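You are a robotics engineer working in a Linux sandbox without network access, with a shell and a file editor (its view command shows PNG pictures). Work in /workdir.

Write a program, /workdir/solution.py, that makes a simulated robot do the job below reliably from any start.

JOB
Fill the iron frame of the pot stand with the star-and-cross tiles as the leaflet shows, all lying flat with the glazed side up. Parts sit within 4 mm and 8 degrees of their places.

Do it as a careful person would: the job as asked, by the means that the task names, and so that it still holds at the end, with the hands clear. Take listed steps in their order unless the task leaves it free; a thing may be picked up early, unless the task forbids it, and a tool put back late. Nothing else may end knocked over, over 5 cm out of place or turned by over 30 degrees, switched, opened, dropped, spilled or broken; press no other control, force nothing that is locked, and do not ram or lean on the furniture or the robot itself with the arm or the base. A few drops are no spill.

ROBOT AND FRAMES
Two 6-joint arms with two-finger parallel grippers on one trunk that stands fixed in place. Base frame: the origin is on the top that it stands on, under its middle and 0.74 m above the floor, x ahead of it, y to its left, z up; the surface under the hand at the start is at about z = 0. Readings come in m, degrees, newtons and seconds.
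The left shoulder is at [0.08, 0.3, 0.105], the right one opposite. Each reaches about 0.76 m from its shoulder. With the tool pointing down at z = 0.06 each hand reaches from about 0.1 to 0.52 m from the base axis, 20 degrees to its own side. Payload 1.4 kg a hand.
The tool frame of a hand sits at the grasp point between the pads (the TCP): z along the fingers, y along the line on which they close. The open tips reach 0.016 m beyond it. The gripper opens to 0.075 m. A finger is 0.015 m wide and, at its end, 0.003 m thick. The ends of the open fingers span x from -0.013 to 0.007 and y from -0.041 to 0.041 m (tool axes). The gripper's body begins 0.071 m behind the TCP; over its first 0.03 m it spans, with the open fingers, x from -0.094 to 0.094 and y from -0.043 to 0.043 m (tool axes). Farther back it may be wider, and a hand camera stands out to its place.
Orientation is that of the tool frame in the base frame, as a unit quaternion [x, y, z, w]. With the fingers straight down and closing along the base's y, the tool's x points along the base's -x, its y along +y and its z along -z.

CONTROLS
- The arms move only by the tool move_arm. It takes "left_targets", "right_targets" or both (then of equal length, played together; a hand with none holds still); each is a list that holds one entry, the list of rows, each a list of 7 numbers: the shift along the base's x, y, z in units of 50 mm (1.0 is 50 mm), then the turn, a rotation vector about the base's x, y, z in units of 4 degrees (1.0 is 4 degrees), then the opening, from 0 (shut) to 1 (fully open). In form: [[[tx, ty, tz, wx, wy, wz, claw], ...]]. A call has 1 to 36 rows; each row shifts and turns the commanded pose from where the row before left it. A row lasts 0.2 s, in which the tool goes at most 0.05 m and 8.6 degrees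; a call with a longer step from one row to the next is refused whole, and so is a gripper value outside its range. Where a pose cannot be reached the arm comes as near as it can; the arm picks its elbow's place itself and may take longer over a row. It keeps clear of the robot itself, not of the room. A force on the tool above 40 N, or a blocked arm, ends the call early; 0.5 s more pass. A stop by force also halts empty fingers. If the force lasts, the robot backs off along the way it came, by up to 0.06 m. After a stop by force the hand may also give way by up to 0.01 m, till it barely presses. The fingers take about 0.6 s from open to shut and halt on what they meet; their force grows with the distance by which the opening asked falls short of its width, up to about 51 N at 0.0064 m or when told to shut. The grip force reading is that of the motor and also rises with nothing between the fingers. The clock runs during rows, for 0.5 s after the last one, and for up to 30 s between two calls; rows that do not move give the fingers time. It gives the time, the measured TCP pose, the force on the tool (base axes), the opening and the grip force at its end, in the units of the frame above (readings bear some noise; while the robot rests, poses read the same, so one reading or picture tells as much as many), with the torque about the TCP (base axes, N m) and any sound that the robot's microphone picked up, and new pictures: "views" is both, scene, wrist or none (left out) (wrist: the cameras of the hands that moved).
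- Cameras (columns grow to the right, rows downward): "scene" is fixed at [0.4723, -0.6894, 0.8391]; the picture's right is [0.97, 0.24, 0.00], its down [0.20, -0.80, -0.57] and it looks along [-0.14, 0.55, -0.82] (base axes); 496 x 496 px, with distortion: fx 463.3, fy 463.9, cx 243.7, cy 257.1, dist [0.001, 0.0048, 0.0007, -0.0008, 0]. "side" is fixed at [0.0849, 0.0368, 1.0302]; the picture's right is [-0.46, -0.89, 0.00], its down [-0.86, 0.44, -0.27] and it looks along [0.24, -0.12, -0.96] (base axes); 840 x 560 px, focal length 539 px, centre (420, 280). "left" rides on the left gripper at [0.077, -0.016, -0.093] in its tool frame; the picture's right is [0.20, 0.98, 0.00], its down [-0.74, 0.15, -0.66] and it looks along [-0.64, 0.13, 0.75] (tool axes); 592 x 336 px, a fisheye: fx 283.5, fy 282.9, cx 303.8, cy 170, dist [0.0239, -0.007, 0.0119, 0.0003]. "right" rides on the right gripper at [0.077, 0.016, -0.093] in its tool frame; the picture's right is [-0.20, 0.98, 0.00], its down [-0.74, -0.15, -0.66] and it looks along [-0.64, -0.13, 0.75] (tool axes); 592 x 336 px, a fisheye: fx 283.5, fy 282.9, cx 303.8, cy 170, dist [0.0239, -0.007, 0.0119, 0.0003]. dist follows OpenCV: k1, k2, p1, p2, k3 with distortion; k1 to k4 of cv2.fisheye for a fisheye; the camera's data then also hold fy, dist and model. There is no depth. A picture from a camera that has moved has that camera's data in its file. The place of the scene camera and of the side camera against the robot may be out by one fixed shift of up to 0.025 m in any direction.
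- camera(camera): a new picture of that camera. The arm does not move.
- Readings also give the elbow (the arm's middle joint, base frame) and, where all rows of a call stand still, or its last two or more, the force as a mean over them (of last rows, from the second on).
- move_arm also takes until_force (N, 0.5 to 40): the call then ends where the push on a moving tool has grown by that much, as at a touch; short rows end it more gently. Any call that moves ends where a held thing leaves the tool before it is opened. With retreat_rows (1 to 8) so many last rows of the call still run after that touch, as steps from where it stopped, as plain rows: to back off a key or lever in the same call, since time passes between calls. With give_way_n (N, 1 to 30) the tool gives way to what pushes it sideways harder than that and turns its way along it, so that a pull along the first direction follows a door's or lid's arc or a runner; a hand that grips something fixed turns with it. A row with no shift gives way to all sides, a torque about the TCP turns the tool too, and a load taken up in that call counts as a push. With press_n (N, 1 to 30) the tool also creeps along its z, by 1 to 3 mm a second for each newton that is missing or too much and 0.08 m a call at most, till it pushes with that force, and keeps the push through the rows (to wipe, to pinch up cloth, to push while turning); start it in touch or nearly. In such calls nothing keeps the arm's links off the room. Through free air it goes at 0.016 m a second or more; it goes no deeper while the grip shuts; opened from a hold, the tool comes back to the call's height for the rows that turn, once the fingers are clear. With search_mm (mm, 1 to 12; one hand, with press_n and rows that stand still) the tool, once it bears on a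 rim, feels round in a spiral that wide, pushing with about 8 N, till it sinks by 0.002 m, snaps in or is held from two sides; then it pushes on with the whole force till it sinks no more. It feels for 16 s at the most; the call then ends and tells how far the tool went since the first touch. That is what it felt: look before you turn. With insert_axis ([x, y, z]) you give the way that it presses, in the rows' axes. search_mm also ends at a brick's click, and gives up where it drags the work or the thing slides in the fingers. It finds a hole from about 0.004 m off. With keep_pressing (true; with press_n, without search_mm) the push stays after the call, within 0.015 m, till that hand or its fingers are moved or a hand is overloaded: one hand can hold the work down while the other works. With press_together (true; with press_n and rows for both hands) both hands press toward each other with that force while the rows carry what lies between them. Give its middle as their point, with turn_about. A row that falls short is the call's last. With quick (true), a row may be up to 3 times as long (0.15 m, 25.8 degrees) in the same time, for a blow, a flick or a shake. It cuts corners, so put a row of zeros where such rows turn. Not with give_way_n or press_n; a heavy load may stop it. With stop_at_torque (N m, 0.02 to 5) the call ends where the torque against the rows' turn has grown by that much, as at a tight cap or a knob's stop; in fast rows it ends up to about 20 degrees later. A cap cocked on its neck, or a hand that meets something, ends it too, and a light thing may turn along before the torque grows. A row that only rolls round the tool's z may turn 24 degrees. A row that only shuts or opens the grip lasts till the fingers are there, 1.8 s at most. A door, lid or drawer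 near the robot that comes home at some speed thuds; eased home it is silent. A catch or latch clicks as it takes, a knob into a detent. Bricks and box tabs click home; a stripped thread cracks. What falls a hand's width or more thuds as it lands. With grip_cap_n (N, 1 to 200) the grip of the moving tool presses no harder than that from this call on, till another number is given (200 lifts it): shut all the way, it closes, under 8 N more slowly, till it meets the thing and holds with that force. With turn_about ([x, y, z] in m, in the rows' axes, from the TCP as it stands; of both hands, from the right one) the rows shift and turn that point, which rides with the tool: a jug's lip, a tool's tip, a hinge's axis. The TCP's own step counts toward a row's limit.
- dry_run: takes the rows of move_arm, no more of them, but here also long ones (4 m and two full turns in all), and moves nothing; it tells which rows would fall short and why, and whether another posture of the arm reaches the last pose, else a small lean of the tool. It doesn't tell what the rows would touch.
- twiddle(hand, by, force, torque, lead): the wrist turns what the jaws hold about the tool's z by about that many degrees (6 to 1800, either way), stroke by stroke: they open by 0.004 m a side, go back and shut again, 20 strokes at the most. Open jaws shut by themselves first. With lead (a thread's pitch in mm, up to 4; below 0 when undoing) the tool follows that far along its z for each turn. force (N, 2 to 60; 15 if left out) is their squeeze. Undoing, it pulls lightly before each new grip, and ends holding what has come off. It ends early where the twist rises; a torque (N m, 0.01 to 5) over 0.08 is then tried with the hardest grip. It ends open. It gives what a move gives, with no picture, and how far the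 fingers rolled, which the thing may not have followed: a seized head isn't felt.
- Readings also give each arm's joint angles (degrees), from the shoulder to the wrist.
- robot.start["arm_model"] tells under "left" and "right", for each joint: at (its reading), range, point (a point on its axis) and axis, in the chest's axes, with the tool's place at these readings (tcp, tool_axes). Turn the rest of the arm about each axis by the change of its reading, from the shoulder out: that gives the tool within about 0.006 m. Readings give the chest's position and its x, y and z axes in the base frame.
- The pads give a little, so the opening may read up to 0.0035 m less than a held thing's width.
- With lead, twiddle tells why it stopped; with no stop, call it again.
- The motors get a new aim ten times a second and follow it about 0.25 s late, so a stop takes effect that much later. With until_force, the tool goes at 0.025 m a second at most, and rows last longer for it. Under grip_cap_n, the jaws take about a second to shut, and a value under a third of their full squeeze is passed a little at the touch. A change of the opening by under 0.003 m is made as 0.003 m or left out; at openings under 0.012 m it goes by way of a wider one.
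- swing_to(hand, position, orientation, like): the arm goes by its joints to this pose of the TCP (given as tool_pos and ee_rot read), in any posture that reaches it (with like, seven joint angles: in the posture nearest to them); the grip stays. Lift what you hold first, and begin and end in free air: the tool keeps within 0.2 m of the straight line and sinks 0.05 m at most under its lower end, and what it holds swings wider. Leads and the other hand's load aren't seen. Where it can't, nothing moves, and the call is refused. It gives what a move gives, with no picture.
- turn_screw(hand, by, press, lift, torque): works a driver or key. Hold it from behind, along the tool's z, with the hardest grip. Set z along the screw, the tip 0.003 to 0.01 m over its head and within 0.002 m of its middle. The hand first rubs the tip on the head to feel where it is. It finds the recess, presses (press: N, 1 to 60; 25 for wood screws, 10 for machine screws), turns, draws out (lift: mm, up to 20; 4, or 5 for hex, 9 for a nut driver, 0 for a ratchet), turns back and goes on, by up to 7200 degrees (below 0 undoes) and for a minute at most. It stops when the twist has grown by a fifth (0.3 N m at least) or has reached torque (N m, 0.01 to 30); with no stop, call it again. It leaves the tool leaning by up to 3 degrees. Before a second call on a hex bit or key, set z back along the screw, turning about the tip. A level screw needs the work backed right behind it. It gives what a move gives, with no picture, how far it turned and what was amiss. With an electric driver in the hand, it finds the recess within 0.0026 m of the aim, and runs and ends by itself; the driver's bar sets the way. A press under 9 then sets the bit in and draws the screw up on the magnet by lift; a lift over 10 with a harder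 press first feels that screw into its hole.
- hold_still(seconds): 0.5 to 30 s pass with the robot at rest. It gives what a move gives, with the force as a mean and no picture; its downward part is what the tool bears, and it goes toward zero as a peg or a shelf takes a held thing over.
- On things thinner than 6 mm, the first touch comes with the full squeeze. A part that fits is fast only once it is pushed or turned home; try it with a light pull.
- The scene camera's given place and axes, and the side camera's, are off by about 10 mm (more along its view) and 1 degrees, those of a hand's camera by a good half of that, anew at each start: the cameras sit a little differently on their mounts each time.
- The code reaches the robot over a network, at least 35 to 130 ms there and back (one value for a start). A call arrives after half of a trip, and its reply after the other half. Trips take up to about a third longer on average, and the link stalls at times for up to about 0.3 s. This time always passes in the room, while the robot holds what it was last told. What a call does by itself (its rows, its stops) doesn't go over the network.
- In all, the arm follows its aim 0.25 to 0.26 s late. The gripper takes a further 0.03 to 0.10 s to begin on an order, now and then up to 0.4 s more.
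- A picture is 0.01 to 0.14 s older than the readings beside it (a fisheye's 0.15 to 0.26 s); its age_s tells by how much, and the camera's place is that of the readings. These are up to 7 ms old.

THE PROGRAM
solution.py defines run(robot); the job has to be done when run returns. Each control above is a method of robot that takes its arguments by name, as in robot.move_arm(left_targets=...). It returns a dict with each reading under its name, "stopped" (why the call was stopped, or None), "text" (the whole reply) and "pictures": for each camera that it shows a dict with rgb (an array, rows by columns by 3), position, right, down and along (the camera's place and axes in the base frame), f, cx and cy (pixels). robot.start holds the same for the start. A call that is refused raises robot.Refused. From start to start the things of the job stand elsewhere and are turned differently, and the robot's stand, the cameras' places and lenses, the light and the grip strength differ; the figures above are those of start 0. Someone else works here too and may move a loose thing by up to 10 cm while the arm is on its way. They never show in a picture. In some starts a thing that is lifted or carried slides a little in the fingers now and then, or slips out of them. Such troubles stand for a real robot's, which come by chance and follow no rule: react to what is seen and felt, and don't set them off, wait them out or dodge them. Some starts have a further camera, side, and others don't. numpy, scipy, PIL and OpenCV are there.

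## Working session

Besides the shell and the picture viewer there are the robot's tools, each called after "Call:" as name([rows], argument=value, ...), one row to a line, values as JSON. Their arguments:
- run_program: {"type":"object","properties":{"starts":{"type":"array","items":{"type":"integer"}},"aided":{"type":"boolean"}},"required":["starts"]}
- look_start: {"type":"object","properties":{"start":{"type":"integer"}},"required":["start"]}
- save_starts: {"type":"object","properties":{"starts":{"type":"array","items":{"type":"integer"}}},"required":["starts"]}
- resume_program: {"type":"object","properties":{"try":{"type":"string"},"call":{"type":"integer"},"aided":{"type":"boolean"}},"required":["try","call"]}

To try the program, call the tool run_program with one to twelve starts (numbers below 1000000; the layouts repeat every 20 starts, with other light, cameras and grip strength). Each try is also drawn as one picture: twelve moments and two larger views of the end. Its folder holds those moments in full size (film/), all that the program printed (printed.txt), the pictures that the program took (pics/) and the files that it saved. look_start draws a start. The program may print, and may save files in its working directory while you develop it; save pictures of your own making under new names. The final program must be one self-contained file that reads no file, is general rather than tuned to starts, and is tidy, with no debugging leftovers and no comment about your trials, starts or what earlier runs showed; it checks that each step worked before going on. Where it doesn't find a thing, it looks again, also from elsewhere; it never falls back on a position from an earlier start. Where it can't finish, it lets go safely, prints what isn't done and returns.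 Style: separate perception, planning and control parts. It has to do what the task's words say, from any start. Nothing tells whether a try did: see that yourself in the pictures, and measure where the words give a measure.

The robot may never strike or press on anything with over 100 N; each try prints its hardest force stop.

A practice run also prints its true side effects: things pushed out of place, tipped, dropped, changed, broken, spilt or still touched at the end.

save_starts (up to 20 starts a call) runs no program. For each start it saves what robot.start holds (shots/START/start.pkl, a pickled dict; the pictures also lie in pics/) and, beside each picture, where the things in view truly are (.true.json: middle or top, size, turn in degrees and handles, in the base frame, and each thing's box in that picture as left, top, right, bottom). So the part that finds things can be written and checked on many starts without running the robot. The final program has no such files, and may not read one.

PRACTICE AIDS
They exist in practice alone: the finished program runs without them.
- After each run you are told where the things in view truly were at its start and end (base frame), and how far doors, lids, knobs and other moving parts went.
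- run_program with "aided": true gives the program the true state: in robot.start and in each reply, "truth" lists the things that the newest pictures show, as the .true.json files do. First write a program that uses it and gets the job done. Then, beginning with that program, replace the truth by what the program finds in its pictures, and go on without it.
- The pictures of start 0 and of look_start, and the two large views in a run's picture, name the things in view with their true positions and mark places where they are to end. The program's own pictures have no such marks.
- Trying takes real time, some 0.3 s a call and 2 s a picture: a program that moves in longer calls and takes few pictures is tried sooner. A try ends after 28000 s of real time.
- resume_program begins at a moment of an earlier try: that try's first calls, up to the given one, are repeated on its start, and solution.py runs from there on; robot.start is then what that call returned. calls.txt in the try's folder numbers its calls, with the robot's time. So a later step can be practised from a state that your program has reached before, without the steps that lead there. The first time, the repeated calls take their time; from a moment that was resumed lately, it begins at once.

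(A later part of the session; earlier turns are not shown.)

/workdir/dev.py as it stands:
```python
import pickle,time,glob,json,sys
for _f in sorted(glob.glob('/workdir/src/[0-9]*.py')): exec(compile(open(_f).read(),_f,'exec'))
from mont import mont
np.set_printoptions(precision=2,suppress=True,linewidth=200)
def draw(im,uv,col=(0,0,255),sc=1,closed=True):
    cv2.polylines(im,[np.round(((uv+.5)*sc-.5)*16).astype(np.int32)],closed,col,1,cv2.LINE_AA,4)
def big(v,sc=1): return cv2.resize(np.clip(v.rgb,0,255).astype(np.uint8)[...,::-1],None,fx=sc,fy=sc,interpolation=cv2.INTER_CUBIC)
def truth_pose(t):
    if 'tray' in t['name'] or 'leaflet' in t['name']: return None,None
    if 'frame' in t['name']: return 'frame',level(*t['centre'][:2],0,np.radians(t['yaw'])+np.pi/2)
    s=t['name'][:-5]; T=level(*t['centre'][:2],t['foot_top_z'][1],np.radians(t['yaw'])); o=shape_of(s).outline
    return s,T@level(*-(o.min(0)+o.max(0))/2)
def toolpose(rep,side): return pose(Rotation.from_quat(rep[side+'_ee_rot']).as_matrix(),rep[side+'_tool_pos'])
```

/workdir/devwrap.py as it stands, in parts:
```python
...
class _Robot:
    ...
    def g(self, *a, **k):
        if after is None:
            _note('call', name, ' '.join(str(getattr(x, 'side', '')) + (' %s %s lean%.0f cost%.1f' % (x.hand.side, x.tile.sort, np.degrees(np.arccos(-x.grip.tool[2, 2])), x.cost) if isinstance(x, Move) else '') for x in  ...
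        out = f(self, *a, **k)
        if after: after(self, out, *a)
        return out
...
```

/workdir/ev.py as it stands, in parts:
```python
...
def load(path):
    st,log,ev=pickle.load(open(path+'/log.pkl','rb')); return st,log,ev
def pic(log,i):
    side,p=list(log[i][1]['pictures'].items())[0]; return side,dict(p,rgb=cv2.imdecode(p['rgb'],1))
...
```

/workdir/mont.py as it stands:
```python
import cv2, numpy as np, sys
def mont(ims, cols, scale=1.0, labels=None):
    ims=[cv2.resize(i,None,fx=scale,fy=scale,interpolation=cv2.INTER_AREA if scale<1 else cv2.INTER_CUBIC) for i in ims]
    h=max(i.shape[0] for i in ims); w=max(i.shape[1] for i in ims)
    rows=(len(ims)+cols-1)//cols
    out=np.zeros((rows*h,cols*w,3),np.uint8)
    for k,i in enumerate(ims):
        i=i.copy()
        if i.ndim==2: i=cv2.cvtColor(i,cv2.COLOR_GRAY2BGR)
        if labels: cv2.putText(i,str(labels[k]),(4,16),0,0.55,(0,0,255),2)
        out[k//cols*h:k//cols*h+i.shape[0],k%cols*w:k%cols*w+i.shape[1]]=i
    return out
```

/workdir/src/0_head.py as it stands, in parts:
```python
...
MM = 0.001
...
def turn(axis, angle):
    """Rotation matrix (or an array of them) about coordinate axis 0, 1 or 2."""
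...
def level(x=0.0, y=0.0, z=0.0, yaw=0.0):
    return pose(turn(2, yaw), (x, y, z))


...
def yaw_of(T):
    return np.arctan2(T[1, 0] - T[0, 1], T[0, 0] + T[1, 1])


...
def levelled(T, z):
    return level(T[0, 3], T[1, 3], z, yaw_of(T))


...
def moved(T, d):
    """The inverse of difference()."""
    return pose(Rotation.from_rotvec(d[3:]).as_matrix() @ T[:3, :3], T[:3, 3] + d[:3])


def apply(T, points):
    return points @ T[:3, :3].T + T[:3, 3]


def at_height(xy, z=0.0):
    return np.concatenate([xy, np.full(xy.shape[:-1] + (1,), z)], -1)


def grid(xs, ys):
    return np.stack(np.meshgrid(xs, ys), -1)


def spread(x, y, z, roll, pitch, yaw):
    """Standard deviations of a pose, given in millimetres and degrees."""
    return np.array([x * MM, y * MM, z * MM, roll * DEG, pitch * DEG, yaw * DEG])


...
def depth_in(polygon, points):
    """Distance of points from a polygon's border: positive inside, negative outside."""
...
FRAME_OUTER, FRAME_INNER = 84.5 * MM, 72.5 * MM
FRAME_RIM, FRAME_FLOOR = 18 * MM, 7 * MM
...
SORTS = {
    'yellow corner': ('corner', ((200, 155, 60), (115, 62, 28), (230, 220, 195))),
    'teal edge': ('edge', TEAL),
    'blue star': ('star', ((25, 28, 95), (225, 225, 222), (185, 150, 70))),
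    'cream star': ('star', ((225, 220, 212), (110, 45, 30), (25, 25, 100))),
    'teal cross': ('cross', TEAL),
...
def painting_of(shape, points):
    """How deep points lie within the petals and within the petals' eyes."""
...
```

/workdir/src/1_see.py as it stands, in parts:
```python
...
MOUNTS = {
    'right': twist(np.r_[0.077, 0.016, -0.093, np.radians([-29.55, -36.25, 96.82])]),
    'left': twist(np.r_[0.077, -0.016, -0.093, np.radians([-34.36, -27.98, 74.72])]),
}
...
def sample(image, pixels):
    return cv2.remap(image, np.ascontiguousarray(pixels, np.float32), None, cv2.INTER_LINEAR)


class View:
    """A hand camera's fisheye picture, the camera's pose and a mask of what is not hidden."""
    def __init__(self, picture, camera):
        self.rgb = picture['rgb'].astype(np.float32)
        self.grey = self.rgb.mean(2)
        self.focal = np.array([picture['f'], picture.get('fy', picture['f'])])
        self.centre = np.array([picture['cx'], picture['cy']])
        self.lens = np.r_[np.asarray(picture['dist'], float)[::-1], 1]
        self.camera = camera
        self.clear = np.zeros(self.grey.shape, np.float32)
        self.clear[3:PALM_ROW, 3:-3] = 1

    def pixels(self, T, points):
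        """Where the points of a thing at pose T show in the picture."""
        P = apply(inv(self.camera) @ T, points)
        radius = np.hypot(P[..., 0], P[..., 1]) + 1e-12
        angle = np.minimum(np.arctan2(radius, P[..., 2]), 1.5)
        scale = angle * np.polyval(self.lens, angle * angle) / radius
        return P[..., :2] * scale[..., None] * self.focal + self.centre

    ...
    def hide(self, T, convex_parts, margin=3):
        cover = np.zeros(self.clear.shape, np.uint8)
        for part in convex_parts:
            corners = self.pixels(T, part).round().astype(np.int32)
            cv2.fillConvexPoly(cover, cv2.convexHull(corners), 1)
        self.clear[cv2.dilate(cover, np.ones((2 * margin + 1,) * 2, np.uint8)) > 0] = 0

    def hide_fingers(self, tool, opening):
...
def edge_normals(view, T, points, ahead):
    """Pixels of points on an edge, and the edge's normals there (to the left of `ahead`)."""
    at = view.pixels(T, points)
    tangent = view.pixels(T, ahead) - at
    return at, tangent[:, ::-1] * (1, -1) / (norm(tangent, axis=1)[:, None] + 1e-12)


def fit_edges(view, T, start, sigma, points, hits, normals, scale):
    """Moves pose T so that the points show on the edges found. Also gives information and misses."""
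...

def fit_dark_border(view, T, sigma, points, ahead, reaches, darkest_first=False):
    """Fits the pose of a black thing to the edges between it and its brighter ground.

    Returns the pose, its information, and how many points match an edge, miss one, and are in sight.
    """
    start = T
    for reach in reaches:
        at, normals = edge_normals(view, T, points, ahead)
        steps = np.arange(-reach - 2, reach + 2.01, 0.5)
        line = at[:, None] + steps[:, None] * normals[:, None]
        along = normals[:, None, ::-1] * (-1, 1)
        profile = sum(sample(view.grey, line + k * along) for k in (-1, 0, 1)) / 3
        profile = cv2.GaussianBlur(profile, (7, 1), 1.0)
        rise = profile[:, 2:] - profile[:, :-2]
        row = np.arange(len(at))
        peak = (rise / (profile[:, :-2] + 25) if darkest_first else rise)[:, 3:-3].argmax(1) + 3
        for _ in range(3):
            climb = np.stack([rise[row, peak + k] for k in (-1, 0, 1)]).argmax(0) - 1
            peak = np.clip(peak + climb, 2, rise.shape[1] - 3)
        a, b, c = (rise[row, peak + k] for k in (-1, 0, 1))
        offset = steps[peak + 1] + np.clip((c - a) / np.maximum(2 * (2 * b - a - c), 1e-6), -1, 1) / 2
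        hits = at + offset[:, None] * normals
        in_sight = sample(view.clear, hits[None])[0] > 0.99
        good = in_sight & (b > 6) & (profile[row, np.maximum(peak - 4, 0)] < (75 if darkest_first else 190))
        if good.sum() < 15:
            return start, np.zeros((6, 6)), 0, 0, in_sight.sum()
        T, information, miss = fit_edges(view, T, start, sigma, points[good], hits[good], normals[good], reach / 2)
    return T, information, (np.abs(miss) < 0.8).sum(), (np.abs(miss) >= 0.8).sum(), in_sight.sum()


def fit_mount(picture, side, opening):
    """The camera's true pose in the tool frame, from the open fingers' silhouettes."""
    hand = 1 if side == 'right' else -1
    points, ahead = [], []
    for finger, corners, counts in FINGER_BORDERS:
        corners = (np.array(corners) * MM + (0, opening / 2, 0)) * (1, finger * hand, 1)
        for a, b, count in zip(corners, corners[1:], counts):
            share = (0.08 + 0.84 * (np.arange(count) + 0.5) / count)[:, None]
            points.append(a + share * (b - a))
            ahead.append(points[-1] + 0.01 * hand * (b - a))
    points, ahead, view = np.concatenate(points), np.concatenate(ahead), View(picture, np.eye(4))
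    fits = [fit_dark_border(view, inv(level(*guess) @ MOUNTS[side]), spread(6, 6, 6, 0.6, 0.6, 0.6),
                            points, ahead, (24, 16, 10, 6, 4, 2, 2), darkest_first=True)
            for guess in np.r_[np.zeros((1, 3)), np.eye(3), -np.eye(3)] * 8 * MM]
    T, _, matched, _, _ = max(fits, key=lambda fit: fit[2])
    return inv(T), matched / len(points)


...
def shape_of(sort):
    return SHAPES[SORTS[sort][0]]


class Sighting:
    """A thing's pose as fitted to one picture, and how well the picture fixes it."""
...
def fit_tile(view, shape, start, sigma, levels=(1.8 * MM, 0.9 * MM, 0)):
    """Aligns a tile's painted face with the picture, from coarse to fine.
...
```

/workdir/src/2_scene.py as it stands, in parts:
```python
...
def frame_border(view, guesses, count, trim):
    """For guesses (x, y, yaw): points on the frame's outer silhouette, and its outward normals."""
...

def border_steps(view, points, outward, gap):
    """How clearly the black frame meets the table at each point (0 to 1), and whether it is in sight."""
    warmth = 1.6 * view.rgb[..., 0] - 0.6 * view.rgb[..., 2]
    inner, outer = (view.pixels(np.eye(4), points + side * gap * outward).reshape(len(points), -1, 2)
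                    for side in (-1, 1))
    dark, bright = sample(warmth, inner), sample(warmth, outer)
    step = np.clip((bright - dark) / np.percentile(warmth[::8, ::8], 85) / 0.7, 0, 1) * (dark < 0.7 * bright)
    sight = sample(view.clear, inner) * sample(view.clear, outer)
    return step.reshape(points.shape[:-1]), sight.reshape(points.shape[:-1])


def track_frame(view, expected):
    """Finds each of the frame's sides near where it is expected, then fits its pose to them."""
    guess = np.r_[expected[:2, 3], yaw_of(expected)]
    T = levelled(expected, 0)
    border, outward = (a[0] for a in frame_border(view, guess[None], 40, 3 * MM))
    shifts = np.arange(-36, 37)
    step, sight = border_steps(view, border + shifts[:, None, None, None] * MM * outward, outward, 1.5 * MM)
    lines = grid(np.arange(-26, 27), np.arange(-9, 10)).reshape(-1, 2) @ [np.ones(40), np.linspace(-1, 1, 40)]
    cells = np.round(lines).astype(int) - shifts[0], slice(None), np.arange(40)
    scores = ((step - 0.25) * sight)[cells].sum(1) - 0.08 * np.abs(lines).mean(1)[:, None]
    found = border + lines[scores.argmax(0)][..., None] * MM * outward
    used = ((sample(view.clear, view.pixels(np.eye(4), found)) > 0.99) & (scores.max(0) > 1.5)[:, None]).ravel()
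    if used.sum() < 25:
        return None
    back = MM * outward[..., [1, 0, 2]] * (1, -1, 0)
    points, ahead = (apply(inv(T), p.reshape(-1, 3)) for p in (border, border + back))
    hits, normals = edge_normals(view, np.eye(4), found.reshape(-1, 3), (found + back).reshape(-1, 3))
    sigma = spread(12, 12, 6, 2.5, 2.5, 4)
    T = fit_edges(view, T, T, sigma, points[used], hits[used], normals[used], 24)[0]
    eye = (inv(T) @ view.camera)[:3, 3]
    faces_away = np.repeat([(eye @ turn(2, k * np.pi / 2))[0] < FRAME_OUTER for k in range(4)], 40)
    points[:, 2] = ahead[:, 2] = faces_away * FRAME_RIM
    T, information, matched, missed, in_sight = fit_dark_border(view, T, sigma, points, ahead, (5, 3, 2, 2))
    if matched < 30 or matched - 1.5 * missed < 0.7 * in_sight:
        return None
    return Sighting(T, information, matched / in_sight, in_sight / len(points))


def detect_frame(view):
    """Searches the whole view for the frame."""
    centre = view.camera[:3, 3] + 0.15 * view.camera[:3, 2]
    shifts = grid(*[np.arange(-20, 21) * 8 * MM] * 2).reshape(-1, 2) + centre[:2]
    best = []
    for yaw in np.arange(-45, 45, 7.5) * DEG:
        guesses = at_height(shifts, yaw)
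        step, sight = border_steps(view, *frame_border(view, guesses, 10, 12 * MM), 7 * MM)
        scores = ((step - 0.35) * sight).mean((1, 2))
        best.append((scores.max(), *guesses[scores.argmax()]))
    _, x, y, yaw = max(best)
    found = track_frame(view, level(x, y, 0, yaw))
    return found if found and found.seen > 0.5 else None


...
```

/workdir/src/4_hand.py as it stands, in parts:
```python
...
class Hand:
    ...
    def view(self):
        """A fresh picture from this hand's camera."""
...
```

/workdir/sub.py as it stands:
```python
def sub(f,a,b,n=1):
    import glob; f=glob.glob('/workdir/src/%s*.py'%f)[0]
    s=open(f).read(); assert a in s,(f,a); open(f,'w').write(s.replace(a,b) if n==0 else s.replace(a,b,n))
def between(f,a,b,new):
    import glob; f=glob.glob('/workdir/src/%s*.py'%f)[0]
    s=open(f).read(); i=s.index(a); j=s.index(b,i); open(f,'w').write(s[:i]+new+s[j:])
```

View /workdir/v/a.png

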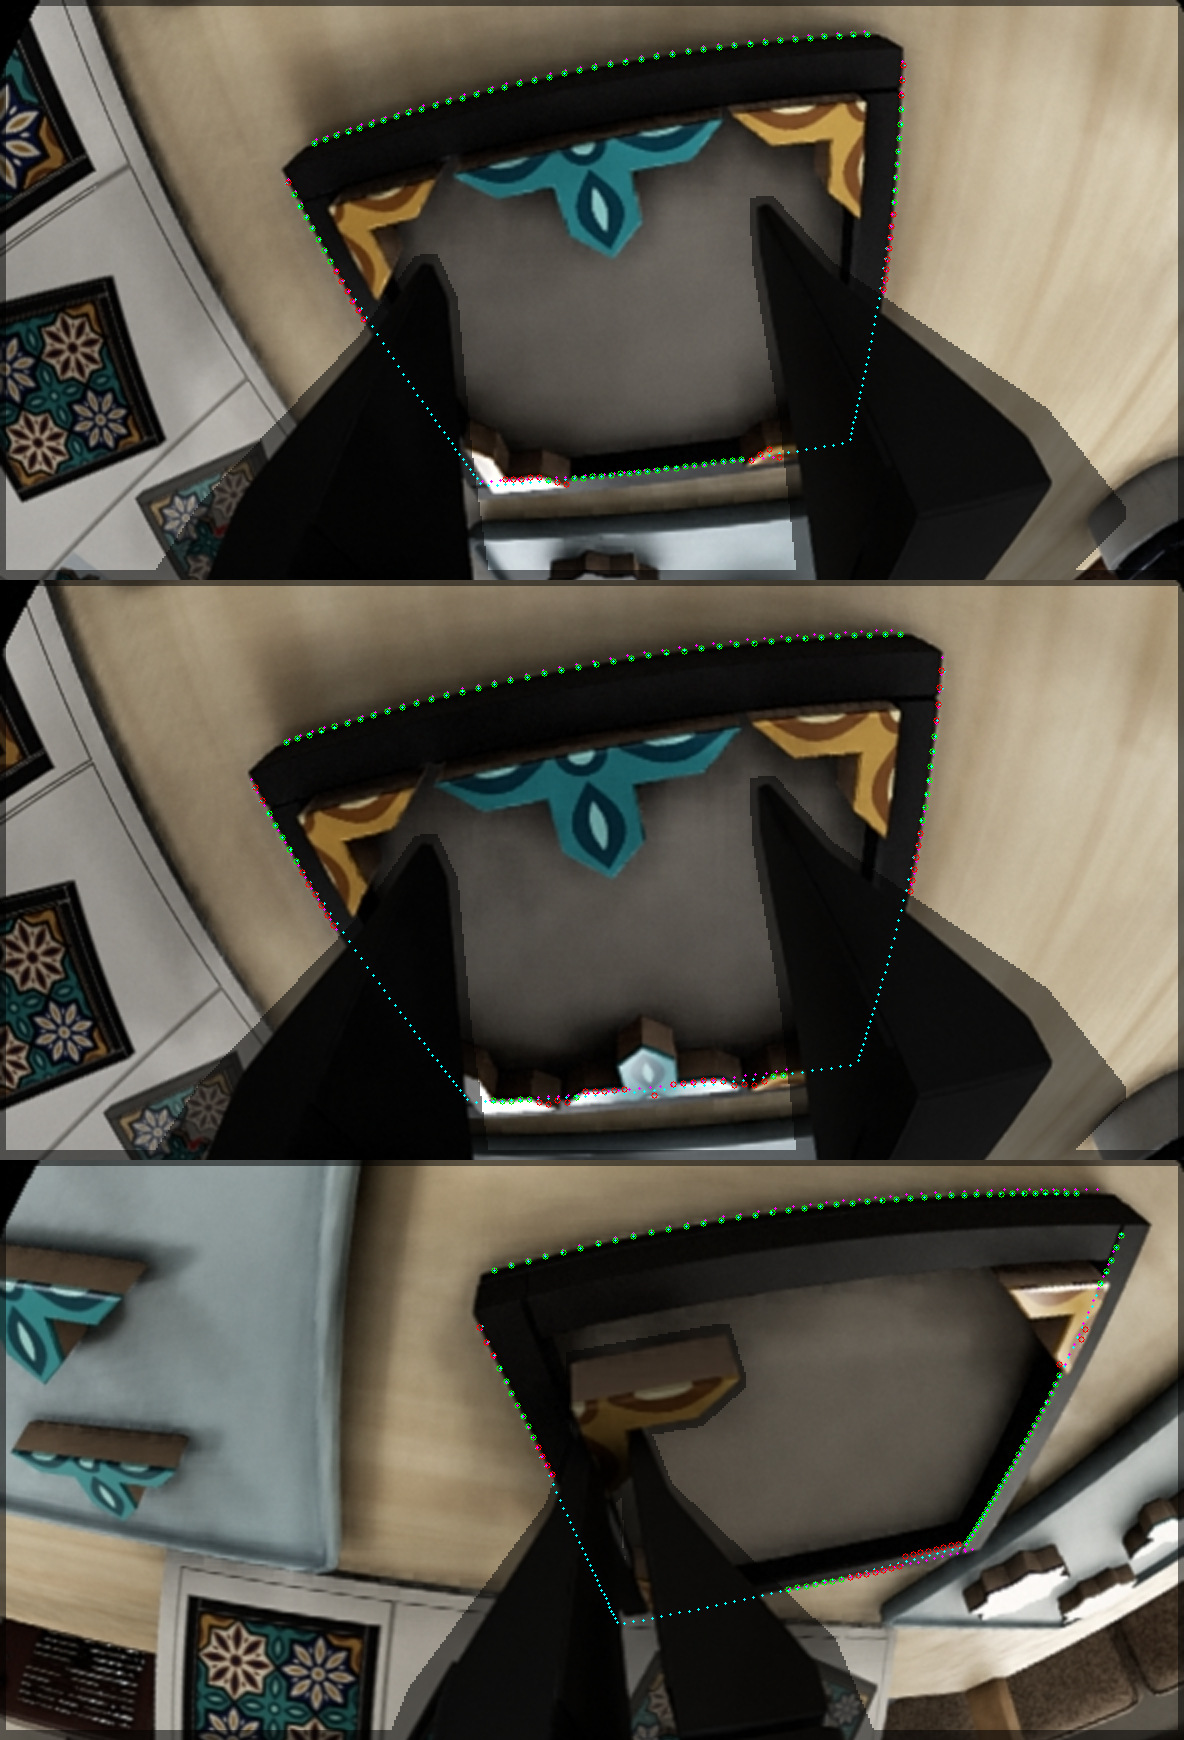

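```bash
cd /workdir && python - <<'E'
from sub import *
between('2','def border_steps','def detect_frame','''def border_steps(view, points, outward, gap):
    """How clearly the frame meets the table at each point (0 to 1), and whether it is in sight.

    The frame is black, or grey in glare; the table is both brighter and warmer.
    """
    inner, outer = (view.pixels(np.eye(4), points + side * gap * outward).reshape(len(points), -1, 2)
                    for side in (-1, 1))
    step = 0
    for image in view.grey, view.rgb[..., 0] - view.rgb[..., 2]:
        contrast = max(np.ptp(np.percentile(image[::8, ::8], (15, 85))), 15)
        step = step + 0.5 * np.clip((sample(image, outer) - sample(image, inner)) / contrast / 0.7, 0, 1)
    step = step * (sample(view.grey, inner) < 0.85 * sample(view.grey, outer))
    sight = sample(view.clear, inner) * sample(view.clear, outer)
    return step.reshape(points.shape[:-1]), sight.reshape(points.shape[:-1])


def side_candidates(view, border, outward):
    """For each of the frame's sides its best two lines, as (score, offsets from the expected one)."""
    shifts = np.arange(-36, 37)
    step, sight = border_steps(view, border + shifts[:, None, None, None] * MM * outward, outward, 1.5 * MM)
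    count = border.shape[1]
    lines = grid(np.arange(-26, 27), np.arange(-9, 10)).reshape(-1, 2) @ [np.ones(count), np.linspace(-1, 1, count)]
    cells = np.round(lines).astype(int) - shifts[0], slice(None), np.arange(count)
    scores = ((step - 0.2) * sight)[cells].sum(1) - 0.08 * np.abs(lines).mean(1)[:, None]
    candidates = []
    for side, score in enumerate(scores.T):
        best = score.argmax()
        weights = sight[cells[0][best], side, cells[2]] + 1e-3
        other = np.where(np.abs(lines - lines[best]) @ weights > 5 * weights.sum(), score, -np.inf).argmax()
        found = [(score[k], lines[k] * MM) for k in (best, other) if score[k] > max(1.5, 0.25 * score[best])]
        candidates.append(found + [(0, np.full(count, np.nan))])
    return candidates


def fit_frame(view, T, border, outward, offsets):
    """Fits the frame's pose to one line for each side, then to the edges close by."""
    found = border + np.nan_to_num(offsets)[..., None] * outward
    used = ((sample(view.clear, view.pixels(np.eye(4), found)) > 0.99) & np.isfinite(offsets)).ravel()
    if used.sum() < 25:
        return None
    back = MM * outward[..., [1, 0, 2]] * (1, -1, 0)
    points, ahead = (apply(inv(T), p.reshape(-1, 3)) for p in (border, border + back))
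    hits, normals = edge_normals(view, np.eye(4), found.reshape(-1, 3), (found + back).reshape(-1, 3))
    sigma = spread(12, 12, 6, 2.5, 2.5, 4)
    T = fit_edges(view, T, T, sigma, points[used], hits[used], normals[used], 24)[0]
    eye = (inv(T) @ view.camera)[:3, 3]
    faces_away = np.repeat([(eye @ turn(2, k * np.pi / 2))[0] < FRAME_OUTER for k in range(4)], border.shape[1])
    points[:, 2] = ahead[:, 2] = faces_away * FRAME_RIM
    T, information, matched, missed, in_sight = fit_dark_border(view, T, sigma, points, ahead, (5, 3, 2, 2))
    if matched < 30:
        return None
    return Sighting(T, information, (matched - 1.5 * missed) / in_sight, in_sight / len(points))


def track_frame(view, expected):
    """Finds the frame's sides near where they are expected, and the pose that explains them best."""
    guess = np.r_[expected[:2, 3], yaw_of(expected)]
    border, outward = (a[0] for a in frame_border(view, guess[None], 40, 3 * MM))
    choices = sorted(itertools.product(*side_candidates(view, border, outward)),
                     key=lambda lines: -sum(score for score, _ in lines))
    fits = []
    for lines in choices[:8]:
        found = fit_frame(view, levelled(expected, 0), border, outward, np.array([line for _, line in lines]))
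        if found and found.quality > 0.7:
            fits.append(found)
            if found.quality > 0.93:
                break
    return max(fits, key=lambda found: found.quality, default=None)


''')
sub('2','(step - 0.35) * sight','(step - 0.3) * sight')
E
cat > t9.py <<'E'
from ev import *
def viewof(log,e):
    o=e[3]; side,pc=pic(log,e[0]-1); v=View(pc,o['tool']@o['mount']); v.hide_fingers(o['tool'],log[e[0]-1][1][side+'_gripper_width'])
    if o['held']: v.hide(o['tool']@o['load'],shape_of(o['held']).solid)
    return v
if __name__=='__main__':
  rng=np.random.default_rng(0)
  for p in sys.argv[1:]:
    st,log,ev=load('runs/'+p); out=[]; good=0; T=0
    for e in ev:
        if e[2]!='obs' or e[3]['frame'] is None or norm(e[3]['frame'][:2,3]-e[3]['tool'][:2,3])>.13: continue
        v=viewof(log,e); F=e[3]['frame']; t0=time.time(); f=track_frame(v,F); T+=time.time()-t0; n=0; c0=v.camera
        if f:
            for k in range(3):
                v.camera=moved(c0,spread(5,5,2,1,1,2)*rng.normal(size=6)); g=track_frame(v,F)
                n+=0 if g is None else 1 if norm((inv(v.camera)@g.T)[:3,3]-(inv(c0)@f.T)[:3,3])<.0015 else 100
        if n==3 and f.quality>.85: good+=1
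        else: out.append('%d:%s'%(e[0],'--' if f is None else '%.2f/%.1f/%d'%(f.quality,f.seen,n)))
    print(p,'%.2fs'%(T/(good+len(out))),'good',good,' '.join(out))
E
python t9.py 007_start{2,7} & python t9.py 007_start{14,1} 006_start14 006_start7; wait
```

```text
007_start2 0.04s good 113 121:1.00/0.5/102 172:0.82/0.7/3 219:0.85/0.7/3 258:0.77/0.6/2 328:0.77/0.7/3 332:0.87/0.7/2 337:0.78/0.6/3 373:0.86/0.7/2 379:0.79/0.6/3 408:0.85/0.7/3 415:0.76/0.6/3 439:0.82/0.7/3
007_start7 0.08s good 11 153:0.90/0.7/201 155:0.84/0.7/3 168:0.87/0.7/201
007_start14 0.10s good 19 187:0.81/0.7/3 193:0.78/0.7/3 198:0.78/0.7/3 203:0.78/0.7/102 208:0.77/0.7/102 213:0.77/0.7/201 218:0.77/0.7/102 228:0.74/0.7/201 230:0.74/0.7/102 235:0.76/0.7/3 240:0.72/0.7/102 245:0.76/0.7/3 250:0.76/0.7/201 260:0.76/0.7/3 262:0.74/0.7/201 267:0.74/0.7/201 272:0.74/0.7/102 277:0.76/0.7/201 287:0.75/0.7/102 289:0.75/0.7/3 294:0.75/0.7/3 304:0.75/0.7/102 306:0.77/0.7/3 311:0.73/0.7/3 321:--
007_start1 0.03s good 50 96:0.84/0.7/3 145:1.00/0.7/2 188:0.81/0.8/1 425:--
006_start14 0.04s good 2 55:1.00/0.6/102
006_start7 0.03s good 12 136:0.80/0.7/300
```

```bash
cd /workdir && cat > t10.py <<'E'
from t9 import *
import dev
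ims=[];SC=2
_f=dev.fit_dark_border; _e=dev.fit_edges
rec={}; last={}
def spy(view,T,sigma,points,ahead,reaches,**k):
    out=_f(view,T,sigma,points,ahead,reaches,**k); rec[id(out[0])]=(points.copy(),last['h'],out); return out
def spy2(view,T,start,sigma,points,hits,normals,scale):
    out=_e(view,T,start,sigma,points,hits,normals,scale); last['h']=(hits,out[2]); return out
dev.fit_dark_border=spy; dev.fit_edges=spy2
for a in sys.argv[1:]:
    p,i=a.split(':'); i=int(i)
    st,log,ev=load('runs/'+p); rec.clear()
    e=[e for e in ev if e[2]=='obs' and e[0]==i][0]
    v=viewof(log,e); f=track_frame(v,e[3]['frame']); im=big(v,SC); im[cv2.resize(v.clear,None,fx=SC,fy=SC)<.5]//=2
    print(a,[[int(x) for x in r[2][2:]] for r in rec.values()],f and f.quality)
    if rec:
        pts,h,out=rec[id(f.T)] if f else list(rec.values())[0]
        for u in v.pixels(out[0],pts): cv2.circle(im,tuple(np.round(u*SC+.5).astype(int)),0,(255,255,0),-1)
        for u,m in zip(*h): cv2.circle(im,tuple(np.round(u*SC+.5).astype(int)),1,(0,255,0) if abs(m)<.8 else (0,0,255),-1)
    ims.append(im[:570,330:])
cv2.imwrite('v/a.png',mont(ims,2))
E
python t10.py 007_start14:213 007_start7:153 007_start2:328 006_start7:136
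```

```text
007_start14:213 [[96, 8, 110], [83, 0, 108], [96, 8, 110], [96, 8, 110], [71, 12, 114], [96, 8, 110], [96, 8, 110], [83, 0, 108]] 0.7685185185185185
007_start7:153 [[96, 2, 118], [96, 2, 118], [87, 23, 117], [96, 2, 118], [110, 2, 119], [96, 2, 118], [96, 2, 118], [87, 1, 121]] 0.8991596638655462
007_start2:328 [[84, 0, 109], [83, 0, 108], [84, 0, 109], [83, 0, 108], [83, 0, 108]] 0.7706422018348624
006_start7:136 [[98, 2, 119], [98, 2, 119], [98, 2, 119], [91, 21, 118], [98, 2, 119], [98, 2, 119], [90, 22, 118], [90, 0, 122]] 0.7983193277310925
```

View /workdir/v/a.png

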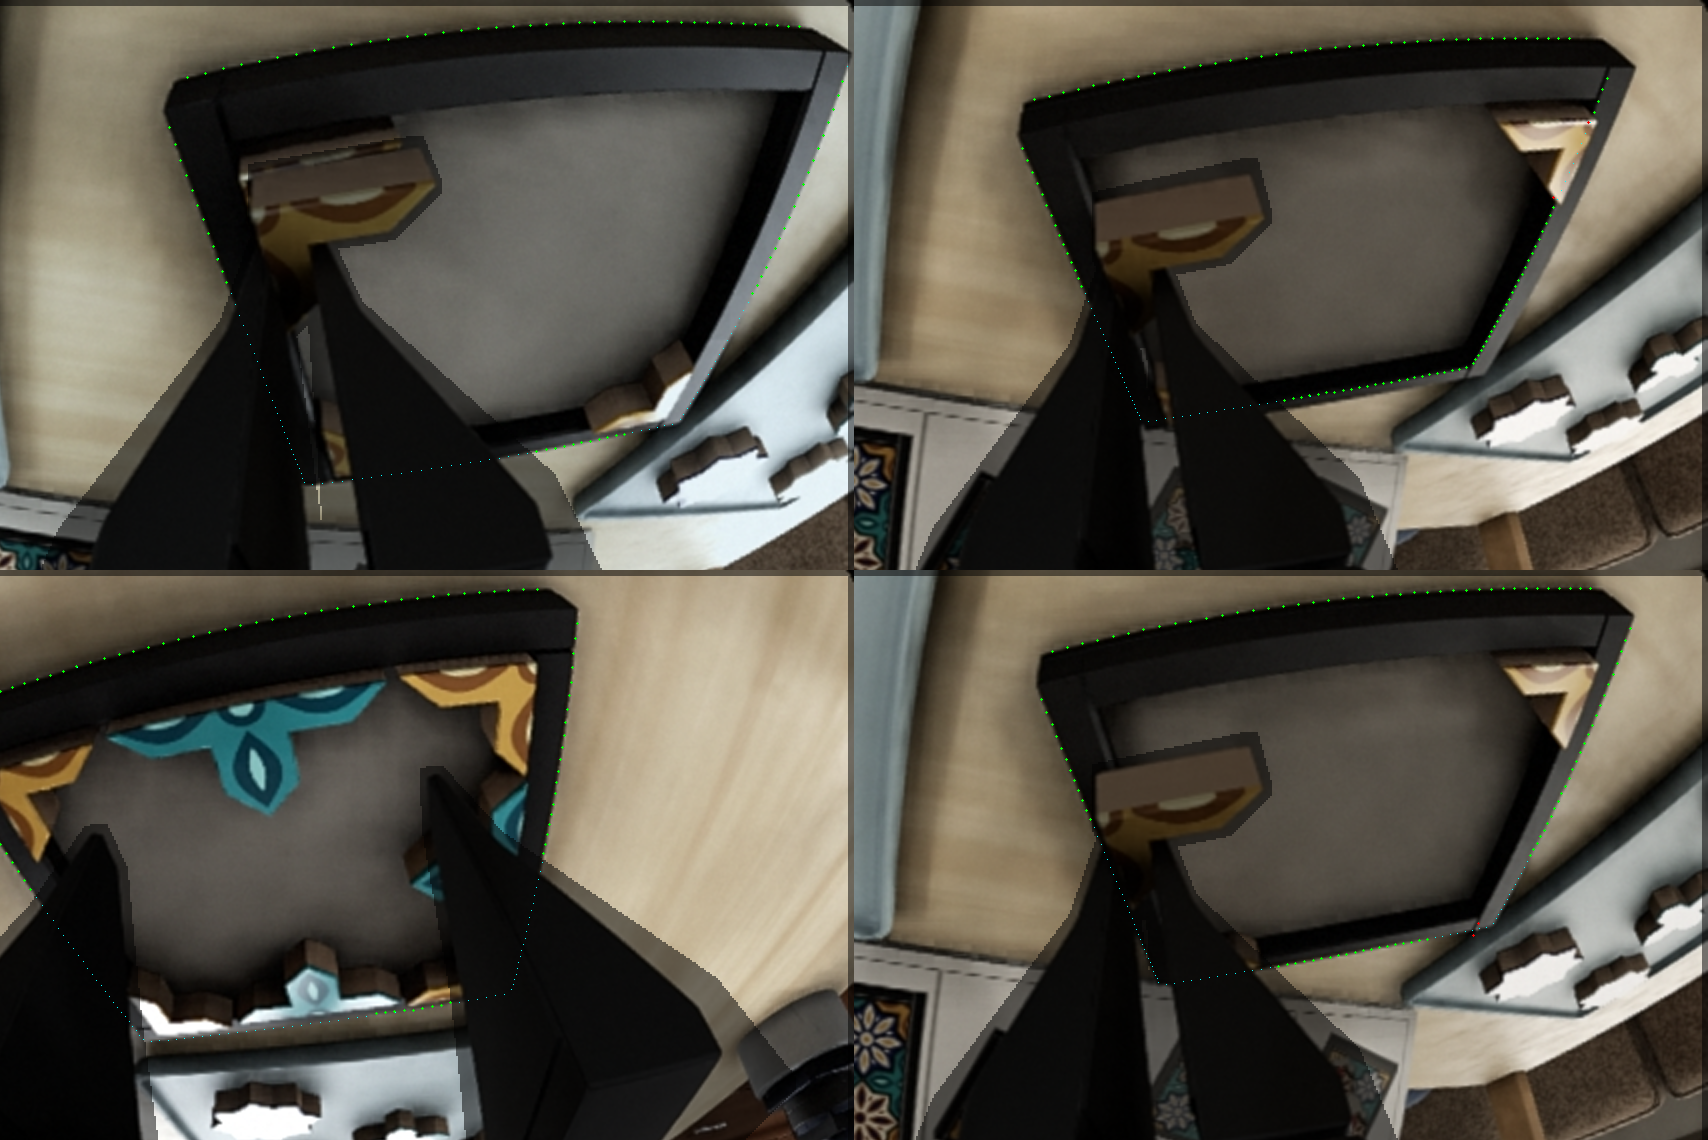

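```bash
cd /workdir && python - <<'E'
from sub import *
sub('1',"""        self.grey = self.rgb.mean(2)
""","""        self.grey = self.rgb.mean(2)
        self.warmth = self.rgb[..., 0] - self.rgb[..., 2]
""")
sub('1',"def fit_dark_border(view, T,","def fit_dark_border(view, image, T,")
sub('1',"sum(sample(view.grey, line + k * along)","sum(sample(image, line + k * along)")
sub('1',"""        good = in_sight & (b > 6) & (profile[row, np.maximum(peak - 4, 0)] < (75 if darkest_first else 190))
""","""        good = in_sight & (b > 6)
        if darkest_first:
            good &= profile[row, np.maximum(peak - 4, 0)] < 75
""")
sub('1',"fit_dark_border(view, inv(level(*guess) @ MOUNTS[side]), spread(6, 6, 6, 0.6, 0.6, 0.6),\n                            points,","fit_dark_border(view, view.grey, inv(level(*guess) @ MOUNTS[side]),\n                            spread(6, 6, 6, 0.6, 0.6, 0.6), points,")
between('2',"    step = 0\n","    sight = sample","""    brighter, warmer = (np.clip((sample(image, outer) - sample(image, inner)) / contrast, -0.3, 1)
                        for image, contrast in ((view.grey, view.contrast), (view.warmth, 0.25 * view.contrast)))
    step = np.maximum(0, 0.45 * brighter + 0.55 * warmer)
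""")
sub('1',"""        self.focal =""","""        self.contrast = 0.6 * np.percentile(self.grey[::8, ::8], 85)
        self.focal =""")
between('2',"    T, information, matched, missed, in_sight = fit_dark","def track_frame",'''    image = 0.5 * view.grey + 1.5 * view.warmth
    T, information, matched, missed, in_sight = fit_dark_border(view, image, T, sigma, points, ahead, (5, 3, 2, 2))
    if matched < 30 or matched < 0.65 * in_sight or missed > 0.12 * in_sight:
        return None
    out = np.repeat(outward[:, 0], border.shape[1], 0)
    step, sight = border_steps(view, apply(T, points)[None], out, 1.5 * MM)
    return Sighting(T, information, ((step * sight).sum() - missed) / sight.sum(), in_sight / len(points))


''')
sub('2',"""        if found and found.quality > 0.7:
            fits.append(found)
            if found.quality > 0.93:
                break
""","""        if found and found.quality > 0.45:
            fits.append(found)
            if found.quality > 0.85:
                break
""")
E
sed -i 's/f.quality>.85/f.quality>.7/' t9.py; sed -i 's/def spy(view,T,/def spy(view,im,T,/; s/_f(view,T,/_f(view,im,T,/' t10.py
python t9.py 007_start{2,7} & python t9.py 007_start{14,1} 006_start14 006_start7; wait
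```

```text
007_start14 0.14s good 6 31:0.68/0.7/3 58:0.61/0.6/3 60:0.57/0.7/2 62:0.56/0.7/3 67:0.56/0.6/2 74:0.52/0.6/3 79:0.69/0.8/3 81:0.66/0.7/3 99:0.65/0.7/3 105:0.65/0.7/3 108:0.65/0.7/3 115:0.63/0.6/3 120:0.58/0.8/3 187:0.58/0.7/3 193:0.57/0.7/3 198:0.56/0.7/3 203:0.55/0.7/2 208:0.56/0.7/3 213:0.55/0.7/3 218:0.56/0.7/3 228:0.56/0.7/3 230:0.56/0.7/3 235:0.55/0.7/3 240:0.56/0.7/2 245:0.55/0.7/3 250:0.55/0.7/3 260:0.56/0.7/3 262:0.55/0.7/3 267:0.56/0.7/3 272:0.55/0.7/3 277:0.54/0.7/3 287:0.54/0.7/3 289:0.54/0.7/3 294:0.54/0.7/3 304:0.52/0.7/3 306:0.53/0.7/3 311:0.54/0.7/2 321:0.53/0.6/3
007_start1 0.14s good 40 90:0.63/0.7/3 96:0.62/0.7/3 105:0.60/0.7/3 111:0.63/0.7/3 116:0.66/0.8/3 145:0.69/0.7/3 151:0.61/0.7/3 174:0.57/0.9/3 177:0.50/0.8/3 182:-- 188:-- 193:0.58/0.9/2 232:0.65/0.7/3 425:--
006_start14 0.14s good 1 31:0.67/0.7/3 55:0.59/0.6/3
006_start7 0.13s good 9 45:0.70/0.7/3 49:0.70/0.7/3 66:0.66/0.7/3 136:0.68/0.7/3
007_start2 0.11s good 102 121:0.82/0.5/102 139:0.57/0.7/3 161:0.65/0.8/3 165:0.57/0.7/3 169:0.49/0.7/3 172:0.49/0.7/3 177:0.68/0.8/3 219:0.60/0.7/3 256:0.61/0.7/3 258:0.53/0.6/3 328:0.52/0.7/3 332:0.63/0.7/3 337:0.54/0.6/3 344:0.70/0.6/3 373:0.60/0.7/2 377:0.64/0.7/3 379:0.54/0.6/3 408:0.58/0.7/3 412:0.63/0.7/3 415:0.54/0.6/3 419:0.70/0.6/3 439:0.60/0.7/3 574:0.81/0.5/102
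007_start7 0.18s good 8 81:0.68/0.7/3 86:0.65/0.7/3 153:0.67/0.7/3 155:0.67/0.7/3 160:0.68/0.7/3 168:0.67/0.7/3
```

```bash
cd /workdir && python - <<'E'
from sub import *
sub('1',"""        self.contrast = 0.6 * np.percentile(self.grey[::8, ::8], 85)
""","")
between('2',"    brighter, warmer =","    step = np.max","""    brighter, warmer = (np.clip((sample(image, outer) - sample(image, inner))
                                / max(10, 0.55 * np.percentile(image[::8, ::8], 85)), -0.3, 1)
                        for image in (view.grey, view.warmth))
""")
sub('2',"found.quality > 0.45","found.quality > 0.4")
E
sed -i 's/f.quality>.7/f.quality>.6/' t9.py
python t9.py 007_start{2,7} & python t9.py 007_start{14,1} 006_start14 006_start7; wait; python t10.py 007_start1:182 007_start1:188 007_start2:121 007_start2:574
```

```text
007_start14 0.18s good 39 60:0.73/0.7/102 67:0.70/0.6/2 203:0.69/0.7/2 240:0.70/0.7/102 311:0.67/0.7/2
007_start1 0.06s good 51 182:0.51/0.8/2 188:0.48/0.8/3 425:--
006_start14 0.06s good 3 
006_start7 0.10s good 13 
007_start2 0.09s good 115 121:0.88/0.5/102 169:0.56/0.7/3 172:0.54/0.7/3 258:0.56/0.6/3 328:0.56/0.7/3 337:0.57/0.6/3 373:0.65/0.7/2 379:0.57/0.6/3 415:0.57/0.6/3 574:0.82/0.5/102
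007_start7 0.13s good 14 
007_start1:182 [[115, 15, 133], [115, 15, 133], [82, 44, 135], [115, 15, 133], [87, 38, 135], [115, 15, 133], [115, 15, 133], [115, 15, 133]] 0.5096032243468973
007_start1:188 [[104, 13, 130], [104, 13, 130], [78, 38, 132], [104, 13, 130], [70, 37, 123], [104, 13, 130], [104, 13, 130], [104, 13, 130]] 0.47905311071811035
007_start2:121 [[81, 0, 81]] 0.8812653671282907
007_start2:574 [[74, 1, 79], [62, 11, 78], [74, 1, 79], [74, 2, 79], [62, 11, 78], [47, 20, 78], [74, 2, 79], [35, 24, 78]] 0.8228551275260756
```

View /workdir/v/a.png

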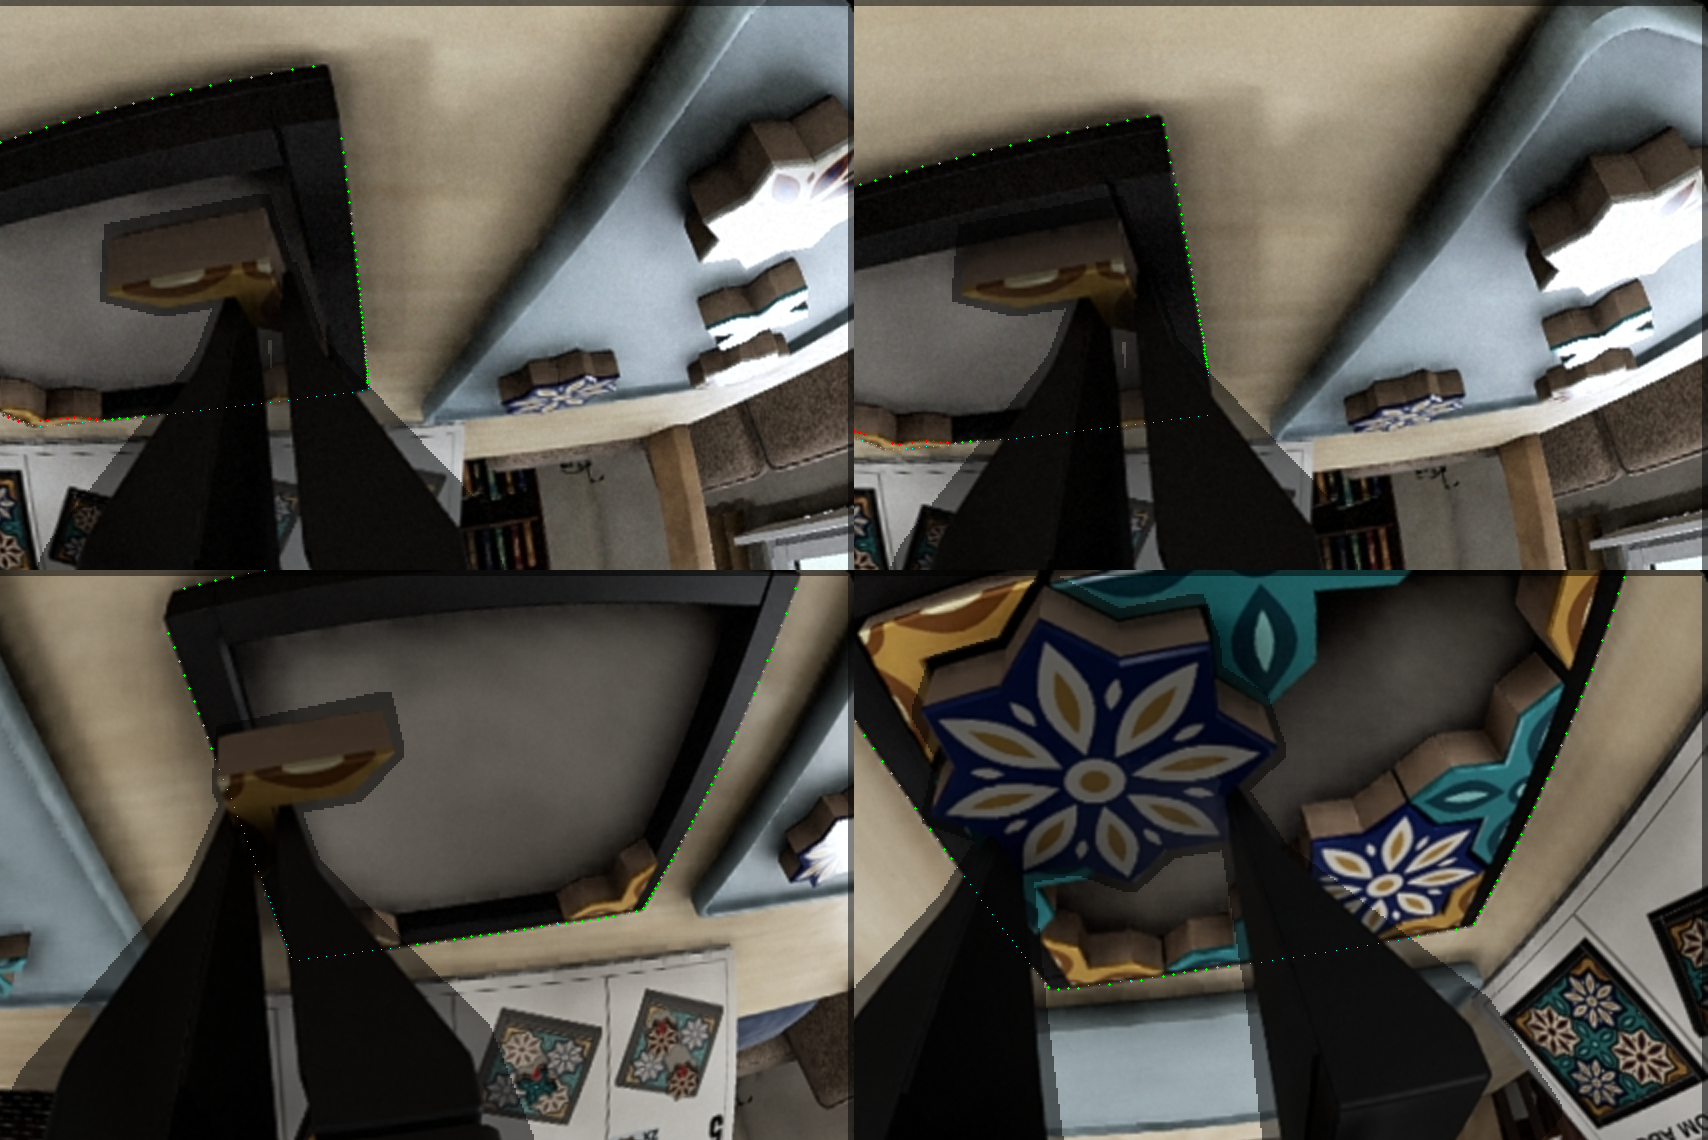

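```bash
cd /workdir && cat > t12.py <<'E'
from t9 import *
acc={}
for p in ('007_start2','007_start7','007_start14','007_start1'):
    st,log,ev=load('runs/'+p)
    for e in ev:
        if e[2]!='obs' or e[3]['caller']!='see': continue
        v=None
        for s,T,q,seen,held in e[3]['seen']:
            if s=='frame' or seen<.97 or q<.88: continue
            v=v or viewof(log,e)
            sh=shape_of(s); eye=(inv(T)@v.camera)[:3,3]-sh.middle
            if norm(eye)>.15 or eye[2]/norm(eye)<.7: continue
            f=fit_tile(v,sh,T,spread(4,4,6,4,4,5))
            if not f: continue
            ax=np.arange(-40,40.01,.2)*MM; P=at_height(grid(ax,ax))
            im=sample(v.rgb,v.pixels(f.T,P)); acc.setdefault(s,[]).append(im*np.array(SORTS[s][1])[:2].mean()/f.colours[:2].mean())
ims=[]
for s,l in acc.items():
    im=np.clip(np.median(l,0),0,255).astype(np.uint8)[...,::-1].copy(); print(s,len(l))
    im=cv2.resize(im,None,fx=2,fy=2); ax=(np.arange(802)*.1-40.05)*MM; P=grid(ax,ax); sh=shape_of(s)
    for d in (depth_in(sh.outline,P),*painting_of(sh.name,P)):
        m=(d>0).astype(np.uint8); im[(m-cv2.erode(m,np.ones((2,2),np.uint8)))>0]=(0,0,255)
    ims.append(im[300:,300:] )
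cv2.imwrite('v/a.png',mont(ims,3))
E
python t12.py
```

```text
yellow corner 22
teal edge 31
blue star 7
cream star 6
teal cross 2
```

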